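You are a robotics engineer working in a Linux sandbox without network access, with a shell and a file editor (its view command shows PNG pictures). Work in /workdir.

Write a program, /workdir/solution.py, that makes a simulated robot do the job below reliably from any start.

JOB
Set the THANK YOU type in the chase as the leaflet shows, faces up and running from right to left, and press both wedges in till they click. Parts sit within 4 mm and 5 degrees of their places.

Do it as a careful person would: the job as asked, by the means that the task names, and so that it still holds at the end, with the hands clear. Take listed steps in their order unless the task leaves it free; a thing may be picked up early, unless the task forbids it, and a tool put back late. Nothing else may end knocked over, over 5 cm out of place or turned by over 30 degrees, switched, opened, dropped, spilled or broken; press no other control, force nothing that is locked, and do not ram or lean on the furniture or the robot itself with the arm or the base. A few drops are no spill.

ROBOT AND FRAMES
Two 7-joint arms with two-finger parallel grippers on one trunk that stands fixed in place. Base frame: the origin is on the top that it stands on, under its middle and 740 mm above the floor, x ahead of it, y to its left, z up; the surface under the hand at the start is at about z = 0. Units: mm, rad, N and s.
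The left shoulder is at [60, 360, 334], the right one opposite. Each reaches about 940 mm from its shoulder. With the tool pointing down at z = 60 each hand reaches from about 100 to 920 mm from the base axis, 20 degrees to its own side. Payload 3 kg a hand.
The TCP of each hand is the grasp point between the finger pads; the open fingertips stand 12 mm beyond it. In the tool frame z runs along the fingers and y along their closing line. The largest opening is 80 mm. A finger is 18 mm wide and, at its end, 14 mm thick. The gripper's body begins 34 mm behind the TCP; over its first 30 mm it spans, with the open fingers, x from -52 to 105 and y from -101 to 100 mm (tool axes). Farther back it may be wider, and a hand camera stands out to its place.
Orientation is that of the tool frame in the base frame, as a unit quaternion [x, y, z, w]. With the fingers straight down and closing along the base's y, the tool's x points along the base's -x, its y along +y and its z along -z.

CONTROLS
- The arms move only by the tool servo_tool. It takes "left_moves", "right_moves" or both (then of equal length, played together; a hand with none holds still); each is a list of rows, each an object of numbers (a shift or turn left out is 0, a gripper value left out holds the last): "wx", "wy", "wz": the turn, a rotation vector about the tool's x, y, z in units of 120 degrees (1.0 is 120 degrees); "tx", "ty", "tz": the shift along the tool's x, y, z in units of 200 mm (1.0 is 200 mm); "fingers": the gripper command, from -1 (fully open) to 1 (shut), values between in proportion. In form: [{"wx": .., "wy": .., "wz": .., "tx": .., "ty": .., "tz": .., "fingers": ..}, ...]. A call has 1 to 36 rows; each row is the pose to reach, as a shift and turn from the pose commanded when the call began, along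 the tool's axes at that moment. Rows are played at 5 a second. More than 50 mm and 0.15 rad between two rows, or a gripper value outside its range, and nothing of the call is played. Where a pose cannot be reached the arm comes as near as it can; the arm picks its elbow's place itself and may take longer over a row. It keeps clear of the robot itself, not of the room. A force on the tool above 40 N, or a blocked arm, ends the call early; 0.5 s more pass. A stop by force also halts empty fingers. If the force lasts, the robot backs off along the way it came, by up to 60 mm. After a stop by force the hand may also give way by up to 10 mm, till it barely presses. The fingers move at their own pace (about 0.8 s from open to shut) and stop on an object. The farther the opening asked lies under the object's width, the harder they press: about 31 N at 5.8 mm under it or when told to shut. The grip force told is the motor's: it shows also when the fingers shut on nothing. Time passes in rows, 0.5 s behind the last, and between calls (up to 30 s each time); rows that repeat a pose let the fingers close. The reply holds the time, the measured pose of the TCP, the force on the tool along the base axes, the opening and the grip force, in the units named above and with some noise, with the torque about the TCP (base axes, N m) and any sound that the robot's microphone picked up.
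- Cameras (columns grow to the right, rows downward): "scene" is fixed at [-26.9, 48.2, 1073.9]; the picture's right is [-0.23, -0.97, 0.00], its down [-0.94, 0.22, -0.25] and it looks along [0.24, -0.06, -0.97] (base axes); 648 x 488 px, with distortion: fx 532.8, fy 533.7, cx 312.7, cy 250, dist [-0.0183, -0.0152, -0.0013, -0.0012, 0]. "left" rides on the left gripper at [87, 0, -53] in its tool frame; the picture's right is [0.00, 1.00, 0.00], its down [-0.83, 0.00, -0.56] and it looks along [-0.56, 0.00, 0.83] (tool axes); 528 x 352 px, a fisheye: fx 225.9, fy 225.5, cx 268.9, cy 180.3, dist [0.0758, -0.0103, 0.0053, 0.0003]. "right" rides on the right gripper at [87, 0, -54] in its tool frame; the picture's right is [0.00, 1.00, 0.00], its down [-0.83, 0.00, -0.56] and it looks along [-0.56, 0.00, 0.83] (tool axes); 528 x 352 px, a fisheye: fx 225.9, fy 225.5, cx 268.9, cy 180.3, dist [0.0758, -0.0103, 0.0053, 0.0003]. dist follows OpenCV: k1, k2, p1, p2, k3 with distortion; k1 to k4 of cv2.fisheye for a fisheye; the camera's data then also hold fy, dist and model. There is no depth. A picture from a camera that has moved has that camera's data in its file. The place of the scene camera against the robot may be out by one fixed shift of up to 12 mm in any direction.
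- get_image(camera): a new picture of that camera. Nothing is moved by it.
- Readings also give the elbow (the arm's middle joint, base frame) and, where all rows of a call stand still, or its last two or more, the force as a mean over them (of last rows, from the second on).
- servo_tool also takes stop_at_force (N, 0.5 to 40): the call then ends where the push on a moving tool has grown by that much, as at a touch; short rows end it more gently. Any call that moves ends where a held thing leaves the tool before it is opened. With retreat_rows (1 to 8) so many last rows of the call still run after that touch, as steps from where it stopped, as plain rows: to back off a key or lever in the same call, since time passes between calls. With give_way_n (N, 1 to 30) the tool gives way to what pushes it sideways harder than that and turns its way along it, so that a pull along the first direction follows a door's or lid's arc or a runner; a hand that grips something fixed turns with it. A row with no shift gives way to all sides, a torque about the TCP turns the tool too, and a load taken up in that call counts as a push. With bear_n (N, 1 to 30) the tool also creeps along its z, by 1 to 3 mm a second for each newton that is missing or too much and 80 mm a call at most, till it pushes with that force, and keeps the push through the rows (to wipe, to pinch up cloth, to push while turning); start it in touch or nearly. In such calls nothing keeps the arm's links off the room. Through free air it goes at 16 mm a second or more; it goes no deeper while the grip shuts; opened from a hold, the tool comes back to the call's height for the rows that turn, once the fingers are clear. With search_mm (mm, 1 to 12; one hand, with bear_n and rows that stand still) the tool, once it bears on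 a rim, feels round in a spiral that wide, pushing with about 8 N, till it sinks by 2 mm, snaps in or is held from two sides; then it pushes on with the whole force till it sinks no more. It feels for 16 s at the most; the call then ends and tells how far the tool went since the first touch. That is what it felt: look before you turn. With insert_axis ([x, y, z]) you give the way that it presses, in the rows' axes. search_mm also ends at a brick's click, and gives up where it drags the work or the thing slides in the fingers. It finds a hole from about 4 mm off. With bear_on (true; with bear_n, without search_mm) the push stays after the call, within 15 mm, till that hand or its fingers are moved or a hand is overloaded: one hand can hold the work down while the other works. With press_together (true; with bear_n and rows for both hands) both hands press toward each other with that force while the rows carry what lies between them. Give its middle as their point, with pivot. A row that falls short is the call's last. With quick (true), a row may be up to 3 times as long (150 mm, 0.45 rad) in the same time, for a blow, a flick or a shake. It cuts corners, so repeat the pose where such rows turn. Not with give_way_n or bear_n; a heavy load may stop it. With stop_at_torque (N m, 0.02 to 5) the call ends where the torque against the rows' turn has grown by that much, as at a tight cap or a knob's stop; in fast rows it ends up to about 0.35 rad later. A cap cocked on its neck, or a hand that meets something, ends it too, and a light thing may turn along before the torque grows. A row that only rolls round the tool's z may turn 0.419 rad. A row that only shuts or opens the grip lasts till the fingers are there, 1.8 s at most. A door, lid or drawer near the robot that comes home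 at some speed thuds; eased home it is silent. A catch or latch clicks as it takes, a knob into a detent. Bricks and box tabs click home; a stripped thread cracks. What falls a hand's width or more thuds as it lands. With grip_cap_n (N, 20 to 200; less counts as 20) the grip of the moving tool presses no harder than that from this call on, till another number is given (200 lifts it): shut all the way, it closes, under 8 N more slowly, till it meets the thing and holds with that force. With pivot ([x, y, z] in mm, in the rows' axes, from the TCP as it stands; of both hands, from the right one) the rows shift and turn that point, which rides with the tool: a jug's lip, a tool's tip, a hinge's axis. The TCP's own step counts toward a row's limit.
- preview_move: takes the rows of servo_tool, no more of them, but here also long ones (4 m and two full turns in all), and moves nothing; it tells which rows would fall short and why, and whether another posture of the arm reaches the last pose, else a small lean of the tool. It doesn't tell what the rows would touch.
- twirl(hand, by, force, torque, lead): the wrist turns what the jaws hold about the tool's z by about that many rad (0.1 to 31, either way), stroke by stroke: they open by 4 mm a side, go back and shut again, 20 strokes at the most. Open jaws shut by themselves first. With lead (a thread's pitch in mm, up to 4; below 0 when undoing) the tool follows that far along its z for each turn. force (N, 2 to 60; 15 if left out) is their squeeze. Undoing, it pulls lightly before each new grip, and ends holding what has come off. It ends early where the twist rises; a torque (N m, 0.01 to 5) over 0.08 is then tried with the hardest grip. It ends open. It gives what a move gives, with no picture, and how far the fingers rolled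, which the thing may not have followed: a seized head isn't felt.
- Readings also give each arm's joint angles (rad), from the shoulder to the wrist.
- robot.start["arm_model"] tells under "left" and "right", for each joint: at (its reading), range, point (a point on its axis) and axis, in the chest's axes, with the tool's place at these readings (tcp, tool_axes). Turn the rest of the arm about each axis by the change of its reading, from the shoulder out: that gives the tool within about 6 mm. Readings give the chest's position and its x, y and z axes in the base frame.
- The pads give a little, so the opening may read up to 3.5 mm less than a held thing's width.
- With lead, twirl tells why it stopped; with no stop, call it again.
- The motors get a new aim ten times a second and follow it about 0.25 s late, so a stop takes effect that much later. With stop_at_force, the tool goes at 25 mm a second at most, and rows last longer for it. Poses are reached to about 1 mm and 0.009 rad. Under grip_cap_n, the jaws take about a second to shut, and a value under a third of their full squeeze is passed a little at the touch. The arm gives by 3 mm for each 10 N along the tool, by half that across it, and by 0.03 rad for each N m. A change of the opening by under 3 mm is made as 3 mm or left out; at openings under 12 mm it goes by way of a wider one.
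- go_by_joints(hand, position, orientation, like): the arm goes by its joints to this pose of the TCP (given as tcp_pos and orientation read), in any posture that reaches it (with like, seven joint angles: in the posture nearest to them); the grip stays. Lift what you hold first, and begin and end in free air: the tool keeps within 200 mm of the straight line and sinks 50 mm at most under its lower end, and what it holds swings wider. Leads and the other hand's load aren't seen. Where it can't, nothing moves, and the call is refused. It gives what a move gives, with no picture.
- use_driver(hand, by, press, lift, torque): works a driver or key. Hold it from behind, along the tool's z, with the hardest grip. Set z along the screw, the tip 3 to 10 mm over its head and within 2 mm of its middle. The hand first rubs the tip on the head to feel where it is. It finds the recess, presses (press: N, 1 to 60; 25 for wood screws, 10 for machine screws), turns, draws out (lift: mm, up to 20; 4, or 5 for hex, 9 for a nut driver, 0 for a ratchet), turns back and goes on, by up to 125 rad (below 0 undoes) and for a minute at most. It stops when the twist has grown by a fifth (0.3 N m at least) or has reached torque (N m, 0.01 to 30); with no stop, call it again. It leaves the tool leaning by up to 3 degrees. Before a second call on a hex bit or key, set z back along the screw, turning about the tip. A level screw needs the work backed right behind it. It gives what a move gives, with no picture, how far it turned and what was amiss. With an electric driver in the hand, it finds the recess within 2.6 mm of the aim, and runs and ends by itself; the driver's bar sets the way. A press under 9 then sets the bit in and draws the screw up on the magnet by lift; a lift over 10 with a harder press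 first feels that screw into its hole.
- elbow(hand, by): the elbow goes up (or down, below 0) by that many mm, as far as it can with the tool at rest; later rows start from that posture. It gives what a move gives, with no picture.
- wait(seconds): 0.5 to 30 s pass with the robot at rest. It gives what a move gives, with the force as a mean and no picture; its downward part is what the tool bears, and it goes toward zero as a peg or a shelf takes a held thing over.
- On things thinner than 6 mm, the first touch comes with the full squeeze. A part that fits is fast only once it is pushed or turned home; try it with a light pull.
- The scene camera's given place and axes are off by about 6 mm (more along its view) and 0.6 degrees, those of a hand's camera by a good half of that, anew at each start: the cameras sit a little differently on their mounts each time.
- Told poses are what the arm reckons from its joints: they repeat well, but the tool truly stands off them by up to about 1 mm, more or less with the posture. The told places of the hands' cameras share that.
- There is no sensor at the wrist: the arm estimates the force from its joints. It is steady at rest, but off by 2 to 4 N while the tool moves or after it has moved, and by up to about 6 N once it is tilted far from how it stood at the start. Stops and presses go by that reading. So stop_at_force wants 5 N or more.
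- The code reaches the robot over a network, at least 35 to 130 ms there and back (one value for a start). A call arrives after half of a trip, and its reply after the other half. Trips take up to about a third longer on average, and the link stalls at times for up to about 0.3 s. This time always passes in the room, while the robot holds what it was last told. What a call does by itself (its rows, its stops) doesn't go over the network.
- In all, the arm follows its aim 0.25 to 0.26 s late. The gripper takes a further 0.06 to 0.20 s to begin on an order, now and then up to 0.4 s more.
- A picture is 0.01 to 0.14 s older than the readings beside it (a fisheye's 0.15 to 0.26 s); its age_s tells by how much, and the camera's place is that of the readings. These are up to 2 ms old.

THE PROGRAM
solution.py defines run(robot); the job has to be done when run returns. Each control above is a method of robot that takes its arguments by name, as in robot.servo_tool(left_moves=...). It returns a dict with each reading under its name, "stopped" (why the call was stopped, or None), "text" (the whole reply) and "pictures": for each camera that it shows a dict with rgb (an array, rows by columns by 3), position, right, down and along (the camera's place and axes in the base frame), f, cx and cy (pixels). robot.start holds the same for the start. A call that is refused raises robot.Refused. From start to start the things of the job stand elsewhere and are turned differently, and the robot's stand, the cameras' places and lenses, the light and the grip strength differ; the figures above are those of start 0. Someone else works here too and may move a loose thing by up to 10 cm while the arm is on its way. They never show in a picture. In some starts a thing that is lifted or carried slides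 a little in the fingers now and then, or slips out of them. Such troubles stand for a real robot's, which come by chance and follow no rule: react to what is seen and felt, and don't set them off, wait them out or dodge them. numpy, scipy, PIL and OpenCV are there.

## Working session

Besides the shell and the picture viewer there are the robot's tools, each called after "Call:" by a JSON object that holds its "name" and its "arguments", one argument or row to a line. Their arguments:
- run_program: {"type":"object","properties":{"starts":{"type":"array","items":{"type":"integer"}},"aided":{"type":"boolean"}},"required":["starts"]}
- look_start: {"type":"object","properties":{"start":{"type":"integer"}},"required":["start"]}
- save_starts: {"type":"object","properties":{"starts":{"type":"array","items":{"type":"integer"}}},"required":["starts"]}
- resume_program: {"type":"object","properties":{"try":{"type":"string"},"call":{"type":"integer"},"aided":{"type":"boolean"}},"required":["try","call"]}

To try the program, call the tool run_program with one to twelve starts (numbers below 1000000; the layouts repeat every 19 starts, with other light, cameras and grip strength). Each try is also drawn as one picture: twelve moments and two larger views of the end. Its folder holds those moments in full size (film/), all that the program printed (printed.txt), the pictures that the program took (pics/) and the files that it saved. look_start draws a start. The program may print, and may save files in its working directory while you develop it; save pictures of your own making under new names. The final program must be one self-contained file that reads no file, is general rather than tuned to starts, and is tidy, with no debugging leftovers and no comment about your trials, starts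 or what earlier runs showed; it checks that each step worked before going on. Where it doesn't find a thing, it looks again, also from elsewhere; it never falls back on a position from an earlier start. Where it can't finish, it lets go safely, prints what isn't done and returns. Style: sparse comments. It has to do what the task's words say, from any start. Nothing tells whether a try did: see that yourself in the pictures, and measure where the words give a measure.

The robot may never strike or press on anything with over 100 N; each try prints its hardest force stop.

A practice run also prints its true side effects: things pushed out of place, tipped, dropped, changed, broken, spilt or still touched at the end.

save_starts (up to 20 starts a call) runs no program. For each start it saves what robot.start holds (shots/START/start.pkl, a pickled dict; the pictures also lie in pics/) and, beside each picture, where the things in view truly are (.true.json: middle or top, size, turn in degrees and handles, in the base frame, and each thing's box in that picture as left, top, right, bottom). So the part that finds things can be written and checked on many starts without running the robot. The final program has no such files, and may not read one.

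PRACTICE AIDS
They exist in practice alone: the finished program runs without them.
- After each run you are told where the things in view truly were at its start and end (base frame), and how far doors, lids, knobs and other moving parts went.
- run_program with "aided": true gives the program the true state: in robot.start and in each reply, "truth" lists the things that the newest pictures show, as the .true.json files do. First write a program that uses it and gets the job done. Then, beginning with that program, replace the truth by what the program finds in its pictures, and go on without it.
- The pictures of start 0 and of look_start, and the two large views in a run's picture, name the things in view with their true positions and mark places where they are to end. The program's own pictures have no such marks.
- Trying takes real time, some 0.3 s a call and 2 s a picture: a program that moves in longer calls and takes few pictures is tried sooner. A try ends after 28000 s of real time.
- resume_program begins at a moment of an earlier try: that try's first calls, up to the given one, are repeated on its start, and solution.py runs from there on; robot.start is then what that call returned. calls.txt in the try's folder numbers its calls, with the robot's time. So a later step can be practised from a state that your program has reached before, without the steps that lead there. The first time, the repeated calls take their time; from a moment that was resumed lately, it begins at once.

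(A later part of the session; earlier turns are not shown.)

Call:
{"name": "run_program", "arguments": {
  "starts": [34,33,21,22,23,24,26,28,31,35,36,37],
  "aided": true
}}

```text
start 34: the program ran to its end; ended at 989 s after 502 calls; force stops 0; side effects: none; picture: runs/028_start34/film.png
truly, at the start (base frame, mm): letter t block middle [350.0, 244.0, 20.0], turned -90.0 degrees; letter h block middle [274.0, 112.0, 20.0], turned -90.0 degrees; letter a block middle [457.0, 318.0, 20.0], turned 92.0 degrees; letter n block middle [426.0, 178.0, 20.0], turned -90.0 degrees; letter k block middle [274.0, 310.0, 20.0], turned -90.0 degrees; spacer bar middle [452.0, -380.0, 14.0], turned 119.0 degrees; heart ornament middle [437.0, 256.0, 20.0], turned 110.0 degrees; letter y block middle [486.0, 164.0, 15.0], turned 176.0 degrees; letter o block middle [469.0, 51.0, 13.0], turned -94.0 degrees; letter u block middle [197.0, 243.0, 12.0], turned 159.0 degrees; flower ornament middle [274.0, 178.0, 20.0], turned -90.0 degrees; spacer bar middle [408.0, -230.0, 16.0], turned 25.0 degrees; locking wedge middle [244.0, -229.0, 13.0], turned 150.0 degrees; locking wedge middle [258.0, -403.0, 16.0], turned 25.0 degrees; type leaflet middle [618.0, -41.0, 133.0], turned -90.0 degrees; type board middle [350.0, 210.0, 4.0], turned -90.0 degrees
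truly, at the end (base frame, mm): letter t block middle [387.0, -134.0, 19.0], turned -90.0 degrees; letter h block middle [387.0, -103.0, 19.0], turned -90.0 degrees; letter a block middle [387.0, -70.0, 19.0], turned -90.0 degrees; letter n block middle [387.0, -40.0, 19.0], turned -90.0 degrees; letter k block middle [387.0, -9.0, 19.0], turned -90.0 degrees; spacer bar middle [300.0, -69.0, 15.0], turned 90.0 degrees; heart ornament middle [329.0, -129.0, 19.0], turned -90.0 degrees; letter y block middle [329.0, -95.0, 19.0], turned -90.0 degrees; letter o block middle [329.0, -68.0, 19.0], turned 90.0 degrees; letter u block middle [329.0, -41.0, 19.0], turned -90.0 degrees; flower ornament middle [329.0, -9.0, 19.0], turned -90.0 degrees; spacer bar middle [358.0, -69.0, 15.0], turned -90.0 degrees; locking wedge middle [282.0, -112.0, 24.0], turned 90.0 degrees; locking wedge middle [282.0, -28.0, 24.0], turned 90.0 degrees
[62] Setback: the Y slipped out
[127] end: seated 14 clicked 2 time 989 cpu 121

start 33: the program ran to its end; ended at 1110 s after 559 calls; force stops 0; side effects: none; picture: runs/028_start33/film.png
truly, at the start (base frame, mm): letter t block middle [300.0, 144.0, 20.0], turned -90.0 degrees; letter h block middle [224.0, 12.0, 20.0], turned -90.0 degrees; letter a block middle [369.0, 232.0, 20.0], turned 58.0 degrees; letter n block middle [434.0, 195.0, 16.0], turned -170.0 degrees; letter k block middle [131.0, 122.0, 12.0], turned -94.0 degrees; spacer bar middle [327.0, -527.0, 15.0], turned -64.0 degrees; heart ornament middle [300.0, 78.0, 20.0], turned -90.0 degrees; letter y block middle [396.0, 129.0, 20.0], turned -86.0 degrees; letter o block middle [417.0, 23.0, 20.0], turned -52.0 degrees; letter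 u block middle [126.0, 24.0, 12.0], turned -144.0 degrees; flower ornament middle [133.0, 183.0, 12.0], turned 85.0 degrees; spacer bar middle [244.0, -502.0, 16.0], turned -96.0 degrees; locking wedge middle [223.0, -355.0, 16.0], turned 56.0 degrees; locking wedge middle [190.0, -410.0, 12.0], turned -53.0 degrees; type leaflet middle [560.0, -170.0, 133.0], turned -90.0 degrees; type chase middle [290.0, -170.0, 10.0], turned -90.0 degrees
truly, at the end (base frame, mm): letter t block middle [337.0, -234.0, 19.0], turned -90.0 degrees; letter h block middle [337.0, -203.0, 19.0], turned -90.0 degrees; letter a block middle [337.0, -171.0, 19.0], turned -90.0 degrees; letter n block middle [337.0, -140.0, 19.0], turned -90.0 degrees; letter k block middle [337.0, -109.0, 19.0], turned -90.0 degrees; spacer bar middle [308.0, -170.0, 15.0], turned 90.0 degrees; heart ornament middle [279.0, -229.0, 19.0], turned -90.0 degrees; letter y block middle [279.0, -196.0, 19.0], turned -90.0 degrees; letter o block middle [279.0, -168.0, 19.0], turned -90.0 degrees; letter u block middle [279.0, -142.0, 19.0], turned -90.0 degrees; flower ornament middle [279.0, -111.0, 19.0], turned -90.0 degrees; spacer bar middle [250.0, -170.0, 15.0], turned 90.0 degrees; locking wedge middle [231.0, -128.0, 24.0], turned 90.0 degrees; locking wedge middle [231.0, -212.0, 24.0], turned -89.0 degrees; furniture board middle [300.0, -420.0, 4.0], turned -90.0 degrees
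[66] Setback: stopped (left hand): the held thing left the tool; the commanded pose is now the measured one
[72] no look from there: no free way for the right arm
[102] Setback: stopped (right hand): the held thing left the tool; the commanded pose is now the measured one
[140] no look from there: no free way for the right arm
[140] end: seated 14 clicked 2 time 1109 cpu 182

start 21: the program ran to its end; ended at 917 s after 464 calls; force stops 0; side effects: none; picture: runs/028_start21/film.png
truly, at the start (base frame, mm): letter t block middle [350.0, 244.0, 20.0], turned -90.0 degrees; letter h block middle [274.0, 112.0, 20.0], turned -90.0 degrees; letter a block middle [418.0, 361.0, 16.0], turned 58.0 degrees; letter n block middle [434.0, 187.0, 20.0], turned 76.0 degrees; letter k block middle [190.0, 172.0, 12.0], turned 79.0 degrees; spacer bar middle [422.0, -315.0, 16.0], turned -100.0 degrees; heart ornament middle [485.0, 292.0, 16.0], turned 171.0 degrees; letter y block middle [428.0, 275.0, 20.0], turned -17.0 degrees; letter o block middle [417.0, 102.0, 20.0], turned -107.0 degrees; letter u block middle [184.0, 267.0, 12.0], turned -5.0 degrees; flower ornament middle [274.0, 178.0, 20.0], turned -90.0 degrees; spacer bar middle [345.0, -383.0, 16.0], turned -111.0 degrees; locking wedge middle [299.0, -230.0, 16.0], turned 154.0 degrees; locking wedge middle [239.0, -295.0, 12.0], turned 77.0 degrees; type leaflet middle [613.0, -150.0, 133.0], turned -90.0 degrees; type chase middle [340.0, -70.0, 10.0], turned -90.0 degrees
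truly, at the end (base frame, mm): letter t block middle [387.0, -134.0, 19.0], turned -90.0 degrees; letter h block middle [387.0, -103.0, 19.0], turned -90.0 degrees; letter a block middle [387.0, -71.0, 19.0], turned -90.0 degrees; letter n block middle [387.0, -40.0, 19.0], turned -90.0 degrees; letter k block middle [387.0, -9.0, 19.0], turned -90.0 degrees; spacer bar middle [358.0, -70.0, 15.0], turned 90.0 degrees; heart ornament middle [329.0, -129.0, 19.0], turned -90.0 degrees; letter y block middle [329.0, -96.0, 19.0], turned -90.0 degrees; letter o block middle [329.0, -68.0, 19.0], turned -90.0 degrees; letter u block middle [329.0, -42.0, 19.0], turned -90.0 degrees; flower ornament middle [329.0, -11.0, 19.0], turned -90.0 degrees; spacer bar middle [300.0, -70.0, 15.0], turned -90.0 degrees; locking wedge middle [281.0, -28.0, 24.0], turned 91.0 degrees; locking wedge middle [281.0, -112.0, 24.0], turned 90.0 degrees
[126] end: seated 14 clicked 2 time 916 cpu 113

start 22: the program ran to its end; ended at 953 s after 461 calls; force stops 0; side effects: none; picture: runs/028_start22/film.png
truly, at the start (base frame, mm): letter t block middle [350.0, 194.0, 20.0], turned -90.0 degrees; letter h block middle [274.0, 62.0, 20.0], turned -90.0 degrees; letter a block middle [455.0, 291.0, 20.0], turned 131.0 degrees; letter n block middle [434.0, 120.0, 20.0], turned -179.0 degrees; letter k block middle [274.0, 260.0, 20.0], turned -90.0 degrees; spacer bar middle [374.0, -411.0, 16.0], turned 65.0 degrees; heart ornament middle [350.0, 128.0, 20.0], turned -90.0 degrees; letter y block middle [415.0, 209.0, 20.0], turned -122.0 degrees; letter o block middle [350.0, 62.0, 20.0], turned -90.0 degrees; letter u block middle [178.0, 200.0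, 12.0], turned -51.0 degrees; flower ornament middle [180.0, 138.0, 12.0], turned -100.0 degrees; spacer bar middle [288.0, -427.0, 16.0], turned -90.0 degrees; locking wedge middle [276.0, -255.0, 13.0], turned 74.0 degrees; locking wedge middle [237.0, -379.0, 12.0], turned 135.0 degrees; type leaflet middle [599.0, -98.0, 133.0], turned -90.0 degrees; type chase middle [340.0, -120.0, 10.0], turned -90.0 degrees
truly, at the end (base frame, mm): letter t block middle [387.0, -184.0, 19.0], turned -90.0 degrees; letter h block middle [387.0, -153.0, 19.0], turned -90.0 degrees; letter a block middle [387.0, -120.0, 19.0], turned -90.0 degrees; letter n block middle [387.0, -90.0, 19.0], turned -90.0 degrees; letter k block middle [387.0, -59.0, 19.0], turned -90.0 degrees; spacer bar middle [358.0, -120.0, 15.0], turned -90.0 degrees; heart ornament middle [329.0, -179.0, 19.0], turned -90.0 degrees; letter y block middle [329.0, -146.0, 19.0], turned -90.0 degrees; letter o block middle [329.0, -118.0, 19.0], turned -90.0 degrees; letter u block middle [329.0, -92.0, 19.0], turned -90.0 degrees; flower ornament middle [329.0, -61.0, 19.0], turned 90.0 degrees; spacer bar middle [300.0, -120.0, 15.0], turned 90.0 degrees; locking wedge middle [281.0, -78.0, 24.0], turned 91.0 degrees; locking wedge middle [281.0, -162.0, 24.0], turned 90.0 degrees; furniture board middle [350.0, -370.0, 4.0], turned -90.0 degrees
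[118] end: seated 14 clicked 2 time 952 cpu 205

start 23: the program ran to its end; ended at 1026 s after 517 calls; force stops 0; side effects: none; picture: runs/028_start23/film.png
truly, at the start (base frame, mm): letter t block middle [350.0, 244.0, 20.0], turned -90.0 degrees; letter h block middle [448.0, 111.0, 20.0], turned -151.0 degrees; letter a block middle [467.0, 355.0, 17.0], turned 138.0 degrees; letter n block middle [426.0, 178.0, 20.0], turned -90.0 degrees; spacer bar middle [425.0, -333.0, 16.0], turned -101.0 degrees; heart ornament middle [350.0, 178.0, 20.0], turned -90.0 degrees; letter y block middle [441.0, 255.0, 20.0], turned -169.0 degrees; letter o block middle [350.0, 112.0, 20.0], turned -90.0 degrees; flower ornament middle [274.0, 178.0, 20.0], turned -90.0 degrees; spacer bar middle [350.0, -383.0, 16.0], turned -98.0 degrees; locking wedge middle [275.0, -224.0, 16.0], turned 59.0 degrees; locking wedge middle [259.0, -310.0, 16.0], turned -156.0 degrees; type leaflet middle [591.0, -157.0, 133.0], turned -88.0 degrees; type board middle [350.0, 210.0, 4.0], turned -90.0 degrees; type chase middle [340.0, -70.0, 10.0], turned -90.0 degrees; furniture board middle [350.0, -320.0, 4.0], turned -90.0 degrees
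truly, at the end (base frame, mm): letter t block middle [387.0, -134.0, 19.0], turned -90.0 degrees; letter h block middle [387.0, -103.0, 19.0], turned 90.0 degrees; letter a block middle [387.0, -71.0, 19.0], turned -90.0 degrees; letter n block middle [387.0, -40.0, 19.0], turned -90.0 degrees; letter k block middle [387.0, -9.0, 19.0], turned -90.0 degrees; spacer bar middle [358.0, -70.0, 15.0], turned -90.0 degrees; heart ornament middle [329.0, -129.0, 19.0], turned -90.0 degrees; letter y block middle [329.0, -96.0, 19.0], turned -90.0 degrees; letter o block middle [329.0, -68.0, 19.0], turned -90.0 degrees; letter u block middle [329.0, -42.0, 19.0], turned -90.0 degrees; flower ornament middle [329.0, -11.0, 19.0], turned -90.0 degrees; spacer bar middle [300.0, -70.0, 15.0], turned -90.0 degrees; locking wedge middle [282.0, -28.0, 24.0], turned 90.0 degrees; locking wedge middle [282.0, -112.0, 24.0], turned 91.0 degrees
[91] Setback: the fingers met something on the way to the wedge
[98] Setback: the fingers met something on the way to the wedge
[109] Setback: stopped (left hand): the held thing left the tool; the commanded pose is now the measured one
[131] end: seated 14 clicked 2 time 1026 cpu 166

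start 24: the program ran to its end; ended at 938 s after 477 calls; force stops 0; side effects: none; picture: runs/028_start24/film.png
truly, at the start (base frame, mm): letter t block middle [459.0, 319.0, 12.0], turned -118.0 degrees; letter h block middle [274.0, 62.0, 20.0], turned -90.0 degrees; letter a block middle [426.0, 260.0, 20.0], turned -90.0 degrees; letter n block middle [428.0, 88.0, 20.0], turned 162.0 degrees; letter k block middle [177.0, 229.0, 12.0], turned 105.0 degrees; spacer bar middle [398.0, -355.0, 16.0], turned -83.0 degrees; heart ornament middle [350.0, 128.0, 20.0], turned -90.0 degrees; letter y block middle [451.0, 190.0, 20.0], turned 83.0 degrees; letter o block middle [478.0, 12.0, 15.0], turned 137.0 degrees; letter u block middle [145.0, 76.0, 12.0], turned -55.0 degrees; flower ornament middle [274.0, 128.0, 20.0], turned -90.0 degrees; spacer bar middle [343.0, -362.0, 16.0], turned -83.0 degrees; locking wedge middle [275.0, -279.0, 16.0], turned -162.0 degrees; locking wedge middle [278.0, -389.0, 16.0], turned -59.0 degrees; type leaflet middle [614.0, -130.0, 133.0], turned -90.0 degrees; type board middle [350.0, 160.0, 4.0], turned -90.0 degrees
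truly, at the end (base frame, mm): letter t block middle [387.0, -184.0, 19.0], turned -90.0 degrees; letter h block middle [387.0, -153.0, 19.0], turned -90.0 degrees; letter a block middle [387.0, -121.0, 19.0], turned -90.0 degrees; letter n block middle [387.0, -90.0, 19.0], turned -90.0 degrees; letter k block middle [387.0, -59.0, 19.0], turned -90.0 degrees; spacer bar middle [358.0, -120.0, 15.0], turned -90.0 degrees; heart ornament middle [329.0, -179.0, 19.0], turned -90.0 degrees; letter y block middle [329.0, -146.0, 19.0], turned -90.0 degrees; letter o block middle [329.0, -118.0, 19.0], turned 90.0 degrees; letter u block middle [329.0, -92.0, 19.0], turned -90.0 degrees; flower ornament middle [329.0, -61.0, 19.0], turned -90.0 degrees; spacer bar middle [300.0, -120.0, 15.0], turned -90.0 degrees; locking wedge middle [282.0, -162.0, 24.0], turned 90.0 degrees; locking wedge middle [282.0, -78.0, 24.0], turned 90.0 degrees; furniture board middle [338.0, -362.0, 4.0], turned -83.0 degrees
[123] end: seated 14 clicked 2 time 938 cpu 149

start 26: the program ran to its end; ended at 969 s after 465 calls; force stops 0; side effects: none; picture: runs/028_start26/film.png
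truly, at the start (base frame, mm): letter t block middle [467.0, 249.0, 20.0], turned -159.0 degrees; letter h block middle [274.0, 112.0, 20.0], turned -90.0 degrees; letter a block middle [426.0, 310.0, 20.0], turned -90.0 degrees; letter n block middle [481.0, 186.0, 17.0], turned 85.0 degrees; letter k block middle [270.0, 397.0, 12.0], turned -113.0 degrees; spacer bar middle [436.0, -281.0, 16.0], turned -131.0 degrees; heart ornament middle [415.0, 192.0, 20.0], turned 84.0 degrees; letter y block middle [486.0, 354.0, 16.0], turned 104.0 degrees; letter o block middle [350.0, 112.0, 20.0], turned -90.0 degrees; letter u block middle [185.0, 158.0, 12.0], turned -34.0 degrees; flower ornament middle [274.0, 178.0, 20.0], turned -90.0 degrees; spacer bar middle [368.0, -417.0, 16.0], turned 162.0 degrees; locking wedge middle [297.0, -239.0, 16.0], turned -168.0 degrees; locking wedge middle [317.0, -353.0, 16.0], turned 76.0 degrees; type leaflet middle [610.0, -70.0, 133.0], turned -90.0 degrees; type chase middle [340.0, -70.0, 10.0], turned -90.0 degrees
truly, at the end (base frame, mm): letter t block middle [387.0, -134.0, 19.0], turned -90.0 degrees; letter h block middle [387.0, -103.0, 19.0], turned -90.0 degrees; letter a block middle [387.0, -71.0, 19.0], turned -90.0 degrees; letter n block middle [387.0, -40.0, 19.0], turned -90.0 degrees; letter k block middle [387.0, -9.0, 19.0], turned -90.0 degrees; spacer bar middle [358.0, -70.0, 15.0], turned 90.0 degrees; heart ornament middle [329.0, -129.0, 19.0], turned -90.0 degrees; letter y block middle [329.0, -96.0, 19.0], turned -90.0 degrees; letter o block middle [329.0, -68.0, 19.0], turned -90.0 degrees; letter u block middle [329.0, -42.0, 19.0], turned -90.0 degrees; flower ornament middle [329.0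, -10.0, 19.0], turned -90.0 degrees; spacer bar middle [300.0, -69.0, 15.0], turned -90.0 degrees; locking wedge middle [281.0, -112.0, 24.0], turned 90.0 degrees; locking wedge middle [281.0, -28.0, 24.0], turned 89.0 degrees
[47] Setback: stopped (right hand): the held thing left the tool; the commanded pose is now the measured one
[87] Setback: there is no way to take the bar
[88] no look from there: no free way for the right arm
[88] no look from there: no free way for the right arm
[119] end: seated 14 clicked 2 time 968 cpu 139

start 28: the program ran to its end; ended at 941 s after 453 calls; force stops 0; side effects: none; picture: runs/028_start28/film.png
truly, at the start (base frame, mm): letter t block middle [352.0, 188.0, 20.0], turned -87.0 degrees; letter h block middle [283.0, 52.0, 20.0], turned -87.0 degrees; letter a block middle [416.0, 324.0, 12.0], turned -118.0 degrees; letter n block middle [451.0, 159.0, 20.0], turned -121.0 degrees; letter k block middle [273.0, 250.0, 20.0], turned -87.0 degrees; spacer bar middle [441.0, -318.0, 15.0], turned 81.0 degrees; heart ornament middle [355.0, 122.0, 20.0], turned -87.0 degrees; letter y block middle [412.0, 260.0, 20.0], turned -66.0 degrees; letter o block middle [460.0, 14.0, 17.0], turned 36.0 degrees; letter u block middle [294.0, 358.0, 12.0], turned -127.0 degrees; spacer bar middle [353.0, -361.0, 16.0], turned -84.0 degrees; locking wedge middle [256.0, -363.0, 16.0], turned 112.0 degrees; locking wedge middle [296.0, -489.0, 12.0], turned 177.0 degrees; type leaflet middle [616.0, -110.0, 133.0], turned -90.0 degrees; type board middle [354.0, 154.0, 4.0], turned -87.0 degrees; type chase middle [340.0, -120.0, 10.0], turned -90.0 degrees
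truly, at the end (base frame, mm): letter t block middle [387.0, -184.0, 19.0], turned -90.0 degrees; letter h block middle [387.0, -153.0, 19.0], turned -90.0 degrees; letter a block middle [387.0, -121.0, 19.0], turned -90.0 degrees; letter n block middle [387.0, -90.0, 19.0], turned -90.0 degrees; letter k block middle [387.0, -59.0, 19.0], turned -90.0 degrees; spacer bar middle [358.0, -120.0, 15.0], turned 90.0 degrees; heart ornament middle [329.0, -179.0, 19.0], turned -90.0 degrees; letter y block middle [329.0, -146.0, 19.0], turned -90.0 degrees; letter o block middle [329.0, -118.0, 19.0], turned -90.0 degrees; letter u block middle [329.0, -92.0, 19.0], turned -90.0 degrees; flower ornament middle [329.0, -61.0, 19.0], turned 90.0 degrees; spacer bar middle [300.0, -120.0, 15.0], turned -90.0 degrees; locking wedge middle [281.0, -162.0, 24.0], turned 90.0 degrees; locking wedge middle [281.0, -78.0, 24.0], turned 90.0 degrees; furniture board middle [348.0, -362.0, 4.0], turned -84.0 degrees
[119] end: seated 14 clicked 2 time 940 cpu 124

start 31: the program ran to its end; ended at 979 s after 491 calls; force stops 0; side effects: none; picture: runs/028_start31/film.png
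truly, at the start (base frame, mm): letter t block middle [483.0, 54.0, 16.0], turned 179.0 degrees; letter h block middle [440.0, -4.0, 20.0], turned -145.0 degrees; letter a block middle [485.0, 227.0, 16.0], turned 144.0 degrees; letter n block middle [426.0, 78.0, 20.0], turned -90.0 degrees; letter k block middle [172.0, 187.0, 12.0], turned 66.0 degrees; spacer bar middle [395.0, -522.0, 15.0], turned -80.0 degrees; heart ornament middle [350.0, 78.0, 20.0], turned -90.0 degrees; letter y block middle [405.0, 204.0, 20.0], turned -7.0 degrees; letter o block middle [350.0, 12.0, 20.0], turned -90.0 degrees; letter u block middle [274.0, 144.0, 20.0], turned -90.0 degrees; flower ornament middle [171.0, 110.0, 12.0], turned -111.0 degrees; spacer bar middle [470.0, -460.0, 9.0], turned 86.0 degrees; locking wedge middle [260.0, -354.0, 16.0], turned 43.0 degrees; locking wedge middle [281.0, -428.0, 16.0], turned 175.0 degrees; type leaflet middle [607.0, -183.0, 133.0], turned -90.0 degrees; furniture board middle [350.0, -414.0, 4.0], turned -90.0 degrees
truly, at the end (base frame, mm): letter t block middle [387.0, -234.0, 19.0], turned -90.0 degrees; letter h block middle [387.0, -203.0, 19.0], turned 90.0 degrees; letter a block middle [387.0, -171.0, 19.0], turned -90.0 degrees; letter n block middle [387.0, -140.0, 19.0], turned -90.0 degrees; letter k block middle [387.0, -108.0, 19.0], turned -90.0 degrees; spacer bar middle [300.0, -169.0, 15.0], turned 90.0 degrees; heart ornament middle [329.0, -229.0, 19.0], turned -90.0 degrees; letter y block middle [329.0, -196.0, 19.0], turned -90.0 degrees; letter o block middle [329.0, -168.0, 19.0], turned -90.0 degrees; letter u block middle [329.0, -142.0, 19.0], turned -90.0 degrees; flower ornament middle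 [329.0, -111.0, 19.0], turned 90.0 degrees; spacer bar middle [358.0, -170.0, 15.0], turned 90.0 degrees; locking wedge middle [282.0, -212.0, 24.0], turned -90.0 degrees; locking wedge middle [282.0, -128.0, 24.0], turned 90.0 degrees; furniture board middle [350.0, -414.0, 4.0], turned -90.0 degrees
[74] Setback: stopped (left hand): the held thing left the tool; the commanded pose is now the measured one
[104] Setback: the wedge slipped out
[129] end: seated 14 clicked 2 time 979 cpu 140

start 35: the program ran to its end; ended at 920 s after 476 calls; force stops 0; side effects: none; picture: runs/028_start35/film.png
truly, at the start (base frame, mm): letter t block middle [456.0, 70.0, 20.0], turned -112.0 degrees; letter h block middle [274.0, 12.0, 20.0], turned -90.0 degrees; letter a block middle [451.0, 228.0, 20.0], turned 80.0 degrees; letter n block middle [486.0, 152.0, 16.0], turned -102.0 degrees; letter k block middle [274.0, 210.0, 20.0], turned -90.0 degrees; spacer bar middle [418.0, -455.0, 16.0], turned -68.0 degrees; heart ornament middle [350.0, 78.0, 20.0], turned -90.0 degrees; letter y block middle [418.0, 124.0, 20.0], turned -93.0 degrees; letter o block middle [419.0, -20.0, 20.0], turned 60.0 degrees; letter u block middle [221.0, 277.0, 12.0], turned 85.0 degrees; flower ornament middle [175.0, 156.0, 12.0], turned -110.0 degrees; spacer bar middle [280.0, -529.0, 15.0], turned 151.0 degrees; locking wedge middle [292.0, -319.0, 16.0], turned 87.0 degrees; type leaflet middle [591.0, -184.0, 133.0], turned -90.0 degrees; type board middle [350.0, 110.0, 4.0], turned -90.0 degrees; type chase middle [340.0, -170.0, 10.0], turned -90.0 degrees
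truly, at the end (base frame, mm): letter t block middle [387.0, -235.0, 19.0], turned -90.0 degrees; letter h block middle [387.0, -204.0, 19.0], turned -90.0 degrees; letter a block middle [387.0, -171.0, 19.0], turned -90.0 degrees; letter n block middle [387.0, -140.0, 19.0], turned -90.0 degrees; letter k block middle [387.0, -109.0, 19.0], turned -90.0 degrees; spacer bar middle [358.0, -170.0, 15.0], turned -90.0 degrees; heart ornament middle [329.0, -229.0, 19.0], turned -90.0 degrees; letter y block middle [329.0, -196.0, 19.0], turned -90.0 degrees; letter o block middle [329.0, -168.0, 19.0], turned 90.0 degrees; letter u block middle [329.0, -142.0, 19.0], turned -90.0 degrees; flower ornament middle [329.0, -110.0, 19.0], turned 90.0 degrees; spacer bar middle [300.0, -170.0, 15.0], turned -90.0 degrees; locking wedge middle [281.0, -212.0, 24.0], turned 90.0 degrees; locking wedge middle [281.0, -128.0, 24.0], turned 90.0 degrees; furniture board middle [334.0, -420.0, 4.0], turned -92.0 degrees
[120] end: seated 14 clicked 2 time 919 cpu 120

start 36: the program ran to its end; ended at 1182 s after 586 calls; force stops 1, the hardest at 51 N; side effects: none; picture: runs/028_start36/film.png
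truly, at the start (base frame, mm): letter t block middle [354.0, 261.0, 20.0], turned -91.0 degrees; letter h block middle [476.0, 122.0, 19.0], turned 22.0 degrees; letter a block middle [455.0, 351.0, 20.0], turned -139.0 degrees; letter n block middle [464.0, 211.0, 20.0], turned -93.0 degrees; letter k block middle [174.0, 275.0, 12.0], turned 119.0 degrees; spacer bar middle [406.0, -289.0, 16.0], turned -99.0 degrees; heart ornament middle [353.0, 195.0, 20.0], turned -91.0 degrees; letter y block middle [449.0, 266.0, 20.0], turned -39.0 degrees; letter o block middle [410.0, 72.0, 16.0], turned 20.0 degrees; letter u block middle [182.0, 183.0, 12.0], turned -116.0 degrees; flower ornament middle [277.0, 196.0, 20.0], turned -91.0 degrees; spacer bar middle [355.0, -320.0, 16.0], turned -90.0 degrees; locking wedge middle [280.0, -227.0, 16.0], turned 68.0 degrees; locking wedge middle [297.0, -278.0, 16.0], turned -152.0 degrees; type leaflet middle [610.0, -70.0, 133.0], turned -90.0 degrees; type chase middle [340.0, -70.0, 10.0], turned -90.0 degrees
truly, at the end (base frame, mm): letter t block middle [387.0, -135.0, 19.0], turned -90.0 degrees; letter h block middle [387.0, -104.0, 19.0], turned 90.0 degrees; letter a block middle [387.0, -71.0, 19.0], turned -90.0 degrees; letter n block middle [387.0, -41.0, 19.0], turned -90.0 degrees; letter k block middle [387.0, -10.0, 19.0], turned -90.0 degrees; spacer bar middle [358.0, -71.0, 15.0], turned 90.0 degrees; heart ornament middle [329.0, -130.0, 19.0], turned -90.0 degrees; letter y block middle [329.0, -96.0, 19.0], turned -90.0 degrees; letter o block middle [329.0, -69.0, 19.0], turned -90.0 degrees; letter u block middle [329.0, -42.0, 19.0], turned -90.0 degrees; flower ornament middle [329.0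, -11.0, 19.0], turned -90.0 degrees; spacer bar middle [300.0, -71.0, 15.0], turned -90.0 degrees; locking wedge middle [281.0, -112.0, 24.0], turned 90.0 degrees; locking wedge middle [281.0, -28.0, 24.0], turned -89.0 degrees
[66] Setback: the heart slipped out
[136] no look from there: stopped (left hand): the force on the tool passed its limit at 51 N (the readings are from after the stop); the commanded pose is now the me
[143] Setback: the wedge was not found
[170] end: seated 14 clicked 2 time 1182 cpu 243

start 37: the program ran to its end; ended at 1439 s after 657 calls; force stops 0; side effects: none; picture: runs/028_start37/film.png
truly, at the start (base frame, mm): letter t block middle [376.0, 170.0, 20.0], turned -163.0 degrees; letter h block middle [224.0, 62.0, 20.0], turned -90.0 degrees; letter a block middle [431.0, 241.0, 17.0], turned -66.0 degrees; letter n block middle [401.0, 93.0, 20.0], turned 113.0 degrees; letter k block middle [134.0, 256.0, 12.0], turned 70.0 degrees; spacer bar middle [211.0, -336.0, 16.0], turned 80.0 degrees; heart ornament middle [300.0, 128.0, 20.0], turned -90.0 degrees; letter y block middle [436.0, 166.0, 16.0], turned 126.0 degrees; letter o block middle [340.0, 13.0, 17.0], turned 8.0 degrees; letter u block middle [224.0, 194.0, 20.0], turned -90.0 degrees; flower ornament middle [224.0, 128.0, 20.0], turned -90.0 degrees; spacer bar middle [365.0, -337.0, 16.0], turned 52.0 degrees; locking wedge middle [262.0, -423.0, 16.0], turned -1.0 degrees; locking wedge middle [228.0, -467.0, 16.0], turned 151.0 degrees; type leaflet middle [561.0, -165.0, 133.0], turned -91.0 degrees; type chase middle [290.0, -120.0, 10.0], turned -90.0 degrees
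truly, at the end (base frame, mm): letter t block middle [337.0, -185.0, 19.0], turned -90.0 degrees; letter h block middle [337.0, -154.0, 19.0], turned -90.0 degrees; letter a block middle [337.0, -121.0, 19.0], turned -90.0 degrees; letter n block middle [337.0, -91.0, 19.0], turned -90.0 degrees; letter k block middle [337.0, -59.0, 19.0], turned -90.0 degrees; spacer bar middle [250.0, -120.0, 15.0], turned -90.0 degrees; heart ornament middle [279.0, -180.0, 19.0], turned -90.0 degrees; letter y block middle [279.0, -146.0, 19.0], turned -90.0 degrees; letter o block middle [279.0, -119.0, 19.0], turned 90.0 degrees; letter u block middle [279.0, -92.0, 19.0], turned -90.0 degrees; flower ornament middle [279.0, -61.0, 19.0], turned -90.0 degrees; spacer bar middle [308.0, -120.0, 15.0], turned -90.0 degrees; locking wedge middle [232.0, -162.0, 24.0], turned -91.0 degrees; locking wedge middle [232.0, -78.0, 24.0], turned 90.0 degrees; furniture board middle [300.0, -370.0, 4.0], turned -90.0 degrees
[74] Setback: stopped (left hand): the held thing left the tool; the commanded pose is now the measured one
[112] Setback: the bar is not where it was
[182] end: seated 14 clicked 2 time 1439 cpu 659
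```

```bash
cd /workdir; cat dev/o0.txt | grep -v "miss \[\] extra \[\]"; f() { grep -v "chase \[" runs/028_start$1/trace.txt | grep -v "sits\|pre-grasp\|in hand" | cut -c1-${4:-175} | awk -v a=$2 -v b=$3 '{n=substr($1,2)+0} (n>=a&&n<=b)'; echo; }; f 36 98 160
```

```text
   drop 104 ['bar', 'wedge'] miss [] extra [('wedge', array([ 233., -158.,   17.]))]
[98]       seat [-0.2  1.4 -0.2] None [-2.3  6.4  1.3]
[101]     seen wedge [ 279.3 -227.6   16.1] yaw -111 tilt 89 0.71 0.74 rival 0.95 2 | true locking wedge [-0.7 -0.6  0.1] yaw 68 tilt 90
[102]     seen wedge [ 279.2 -227.5   16. ] yaw -111 tilt 90 0.82 0.76 rival 0.89 3 | true locking wedge [-0.8 -0.5  0. ] yaw 68 tilt 90
[102]     wedge set 14.0 move
[104]       put down [ 0.5 -0.2 -0.7] None
[136] other posture [ 0.6  0.4 -0.   1.8  0.1  1.3 -1.3] [ 0.  -0.5 -0.6  2.4 -0.3  1.3 -0.4]
[136] no look from there: stopped (left hand): the force on the tool passed its limit at 51 N (the readings are from after the stop); the commanded pose is now the measured on
[143] Setback: the wedge was not found
[147]   audit [0, 1, 2, 3, 4, 5, 6, 7, 8, 9, 10, 11] wedge(148,-166) wedge(297,-279) wedge(283,-287)
[149]     seen wedge [ 296.8 -279.    15.8] yaw 28 tilt 89 0.97 0.80 rival 0.87 2 | true locking wedge [-0.2 -1.  -0.2] yaw -152 tilt 90
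[149]     wedge set 14.0 move
[151]       put down [0.4 0.3 1.2] stopped in row 18 (right hand): the force on the tool changed by as much as was asked; the commanded pose now lies on the row's line, as far
[153]     seen wedge [ 147.  -167.6   17.4] yaw -44 tilt 0 0.88 0.73 rival 0.83 2 | true locking wedge [-1.  -0.6  0.4] yaw -45 tilt 0
[153]     wedge set 0.5 
[155]       seat [ 0.2  0.5 -0.3] None [-1.4 -0.8  0.7]
[155]       heard snap
[155]       pressed [ 0.6  0.2 -5.2] None [-5.6  9.1 27.2]
```

```bash
cd /workdir && f() { grep -v "chase \[" runs/028_start$1/trace.txt | grep -v "sits\|in hand" | cut -c1-${4:-165} | awk -v a=$2 -v b=$3 '{n=substr($1,2)+0} (n>=a&&n<=b)'; echo; }; f 23 88 104; f 26 84 94; f 37 100 170 | grep -v "pre-grasp\|put down"
```

```text
[88]       put down [ 0.4  0.1 -0.1] None
[90]     seen wedge [ 258.7 -310.4   16.1] yaw 23 tilt 89 0.90 0.86 rival 0.90 2 | true locking wedge [-0.3 -0.4  0.1] yaw -156 tilt 90
[90]     wedge set 14.0 move
[91]       pre-grasp [0.8 1.1 1.1] 0.98 0.93
[91] Setback: the fingers met something on the way to the wedge
[93]     seen wedge [ 258.6 -310.6   16. ] yaw 23 tilt 89 0.89 0.82 rival 0.93 2 | true locking wedge [-0.4 -0.6 -0. ] yaw -156 tilt 90
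[93]     wedge set 14.0 move
[94]       pre-grasp [ 0.1 -0.1  0.5] 0.94 0.81
[95]       put down [ 0.5  0.1 -0.2] None
[97]     seen wedge [ 181.3 -167.1    8.1] yaw -44 tilt 90 0.81 0.78 rival 0.88 2 | true locking wedge [ 0.3 -1.1  0.1] yaw 135 tilt 90
[97]     wedge set 14.0 move
[98]       pre-grasp [ 0.6  1.4 -0.4] 1.00 0.87
[98] Setback: the fingers met something on the way to the wedge
[102]   audit [0, 1, 2, 3, 4, 5, 6, 7, 8, 9, 10, 11] wedge(434,215) wedge(181,-167)
[104]     seen wedge [ 181.7 -167.2    8. ] yaw -44 tilt 90 0.82 0.73 rival 0.89 2 | true locking wedge [ 0.7 -1.2  0. ] yaw 135 tilt 90
[104]     wedge set 14.0 move

[84]       seat [-0.6  0.2  0. ] None [-3.1  2.1 -0.6]
[87]     seen bar [ 637.7 -267.3   21. ] yaw 17 tilt 90 0.59 0.41  2 | true type leaflet [  27.7 -197.3 -112. ] yaw -90 tilt 0
[87]     bar set 14.0 
[87] Setback: there is no way to take the bar
[88] no look from there: no free way for the right arm
[88] no look from there: no free way for the right arm
[94]     seen bar [ 367.5 -416.3   14.6] yaw -18 tilt 0 0.96 0.74 rival 0.69 2 | true spacer bar [-0.5  0.7 -1.4] yaw 162 tilt 0
[94]     bar set 1.8 

[102]     seen K [135.5 255.2  11.5] yaw 69 tilt 0 0.70 0.52  2 | true letter k block [ 1.5 -0.8 -0.5] yaw 70 tilt 0
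[102]     K set 9.0 move
[106]     seen K [ 161.9 -152.8   11.5] yaw 90 tilt 0 0.73 0.49 rival 0.35 2 | true letter k block [-0.1 -0.8 -0.5] yaw 90 tilt 0
[106]     K set 0.7 
[108]       seat [-0.1  1.  -0.1] None [-0.9  1.  -0.2]
[111]     seen bar [ 211.1 -336.4   15.5] yaw 80 tilt 0 0.97 0.87 rival 0.80 2 | true spacer bar [ 0.1 -0.4 -0.5] yaw 80 tilt 0
[111]     bar set 9.0 move
[112] Setback: the bar is not where it was
[116]   audit [0, 1, 2, 3, 4] heart(301,127) flower(223,127) wedge(262,-423) wedge(228,-468) bar(365,-338) Y(435,165) O(338,9) U(223,193) bar(211,-336)
[118]     seen bar [ 211.  -336.5   15.5] yaw 80 tilt 0 0.96 0.87 rival 0.80 2 | true spacer bar [ 0.  -0.5 -0.5] yaw 80 tilt 0
[118]     bar set 9.0 move
[122]     seen bar [ 364.8 -337.5   15.3] yaw 51 tilt 0 0.94 0.89 rival 0.70 2 | true spacer bar [-0.2 -0.5 -0.7] yaw 52 tilt 0
[122]     bar set 1.0 
[124]       seat [-0.1  1.7 -0.4] None [0.6 3.8 0.6]
[127]     seen heart [299.9 127.2  19.5] yaw -90 tilt 0 0.75 0.74  2 | true heart ornament [-0.1 -0.8 -0.5] yaw -90 tilt 0
[127]     heart set 0.9 
[129]       seat [-0.1  0.3  0. ] None [-1.8  2.   0. ]
[132]     seen Y [435.3 165.8  16.1] yaw 125 tilt 11 0.70 0.54 rival 0.73 2 | true letter y block [-0.7 -0.2  0.1] yaw 125 tilt 13
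[132]     Y set 1.3 
[134]       seat [-0.4  0.7 -0.4] None [-1.   2.7 -0.3]
[137]     seen O [337.1  10.7  16.1] yaw 1 tilt 13 0.76 0.65 rival 0.51 2 | true letter o block [ 0.1 -0.3  0.1] yaw 2 tilt 15
[137]     O set 9.0 move
[141]     seen O [ 288.3 -337.5   19.8] yaw 0 tilt 0 0.64 0.52 rival 0.42 2 | true letter o block [-0.7 -0.5 -0.2] yaw 0 tilt 0
[141]     O set 0.3 
[143]       seat [-0.4  0.4 -0.4] None [-0.8  0.1 -0.3]
[146]     seen U [225.4 193.2  19.5] yaw -89 tilt 0 0.73 0.58 rival 0.50 2 | true letter u block [ 1.4 -0.8 -0.5] yaw -90 tilt 0
[146]     U set 0.7 
[148]       seat [-0.5 -0.2 -0.2] None [-1.7 -0.3 -3.1]
[151]     seen flower [225.3 127.8  19.5] yaw -90 tilt 0 0.81 0.78 rival 0.50 2 | true flower ornament [ 1.3 -0.2 -0.5] yaw -90 tilt 0
[151]     flower set 1.0 
[153]       seat [-0.1  0.2  0.4] None [-2.2  2.4 -0.1]
[156]     seen bar [387.4 132.3  15.5] yaw 134 tilt 0 0.98 0.90 rival 0.71 2 | true spacer bar [ 1.4 -0.7 -0.5] yaw 135 tilt 0
[156]     bar set 0.7 
[158]       seat [-0.4  0.9  0.1] None [-3.3  2.6  0.5]
[161]     seen wedge [ 261.2 -424.    15.6] yaw 178 tilt 89 0.86 0.77 rival 0.87 2 | true locking wedge [-0.8 -1.  -0.4] yaw -1 tilt 90
[161]     wedge set 14.0 move
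[165]     seen wedge [338.2 147.   25. ] yaw 0 tilt 0 0.93 0.86 rival 0.79 2 | true locking wedge [ 1.2 -1.   0. ] yaw -180 tilt 0
[165]     wedge set 1.1 
[167]       seat [0.2 0.5 0.2] None [-0.5 -0.5 -0.3]
[167]       heard snap
[167]       pressed [ 0.   0.4 -5.4] None [-3.2 10.5 27.6]
[170]     seen wedge [ 228.8 -467.4   15. ] yaw 151 tilt 99 0.75 0.53 rival 0.97 2 | true locking wedge [ 0.8 -0.4 -1. ] yaw 151 tilt 90
```

```bash
cd /workdir; ls; ls runs | tail -15; wc -l dev/p*.py; ls dev
```

```text
dev
dev_bak_025
pics
runs
shots
solution.py
start0
tr.py
027_start34
027_start38
027_start44
028_start21
028_start22
028_start23
028_start24
028_start26
028_start28
028_start31
028_start33
028_start34
028_start35
028_start36
028_start37
   81 dev/p0_head.py
  237 dev/p1_arm.py
  128 dev/p2_shapes.py
  439 dev/p3_vision.py
  815 dev/p4_job.py
    2 dev/p8_state.py
   39 dev/p9_debug.py
 1741 total
base0.py
base1.py
base2.py
build.sh
cal.pkl
data.py
ed.py
glyph_avg.pkl
glyphs.pkl
he0.npy
kin0.py
lib.py
mont.py
o0.txt
o1.txt
p0_head.py
p1_arm.py
p2_shapes.py
p3_vision.py
p4_job.py
p8_state.py
p9_debug.py
resume.py
rl.py
sim.py
t1.py
t10.py
t11.py
t12.py
t13.py
t14.py
t15.py
t16.py
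t17.py
t18.py
t19.py
t2.py
t20.py
t21.out
t21.py
t22.py
t23.py
t24.py
t25.py
t26.py
t27.py
t28.py
t29.py
t3.py
t30.py
t4.py
t5.py
t6.py
t7.py
t8.py
t9.py
vis0.py
x1.py
x2.py
x3.py
x4.py
```

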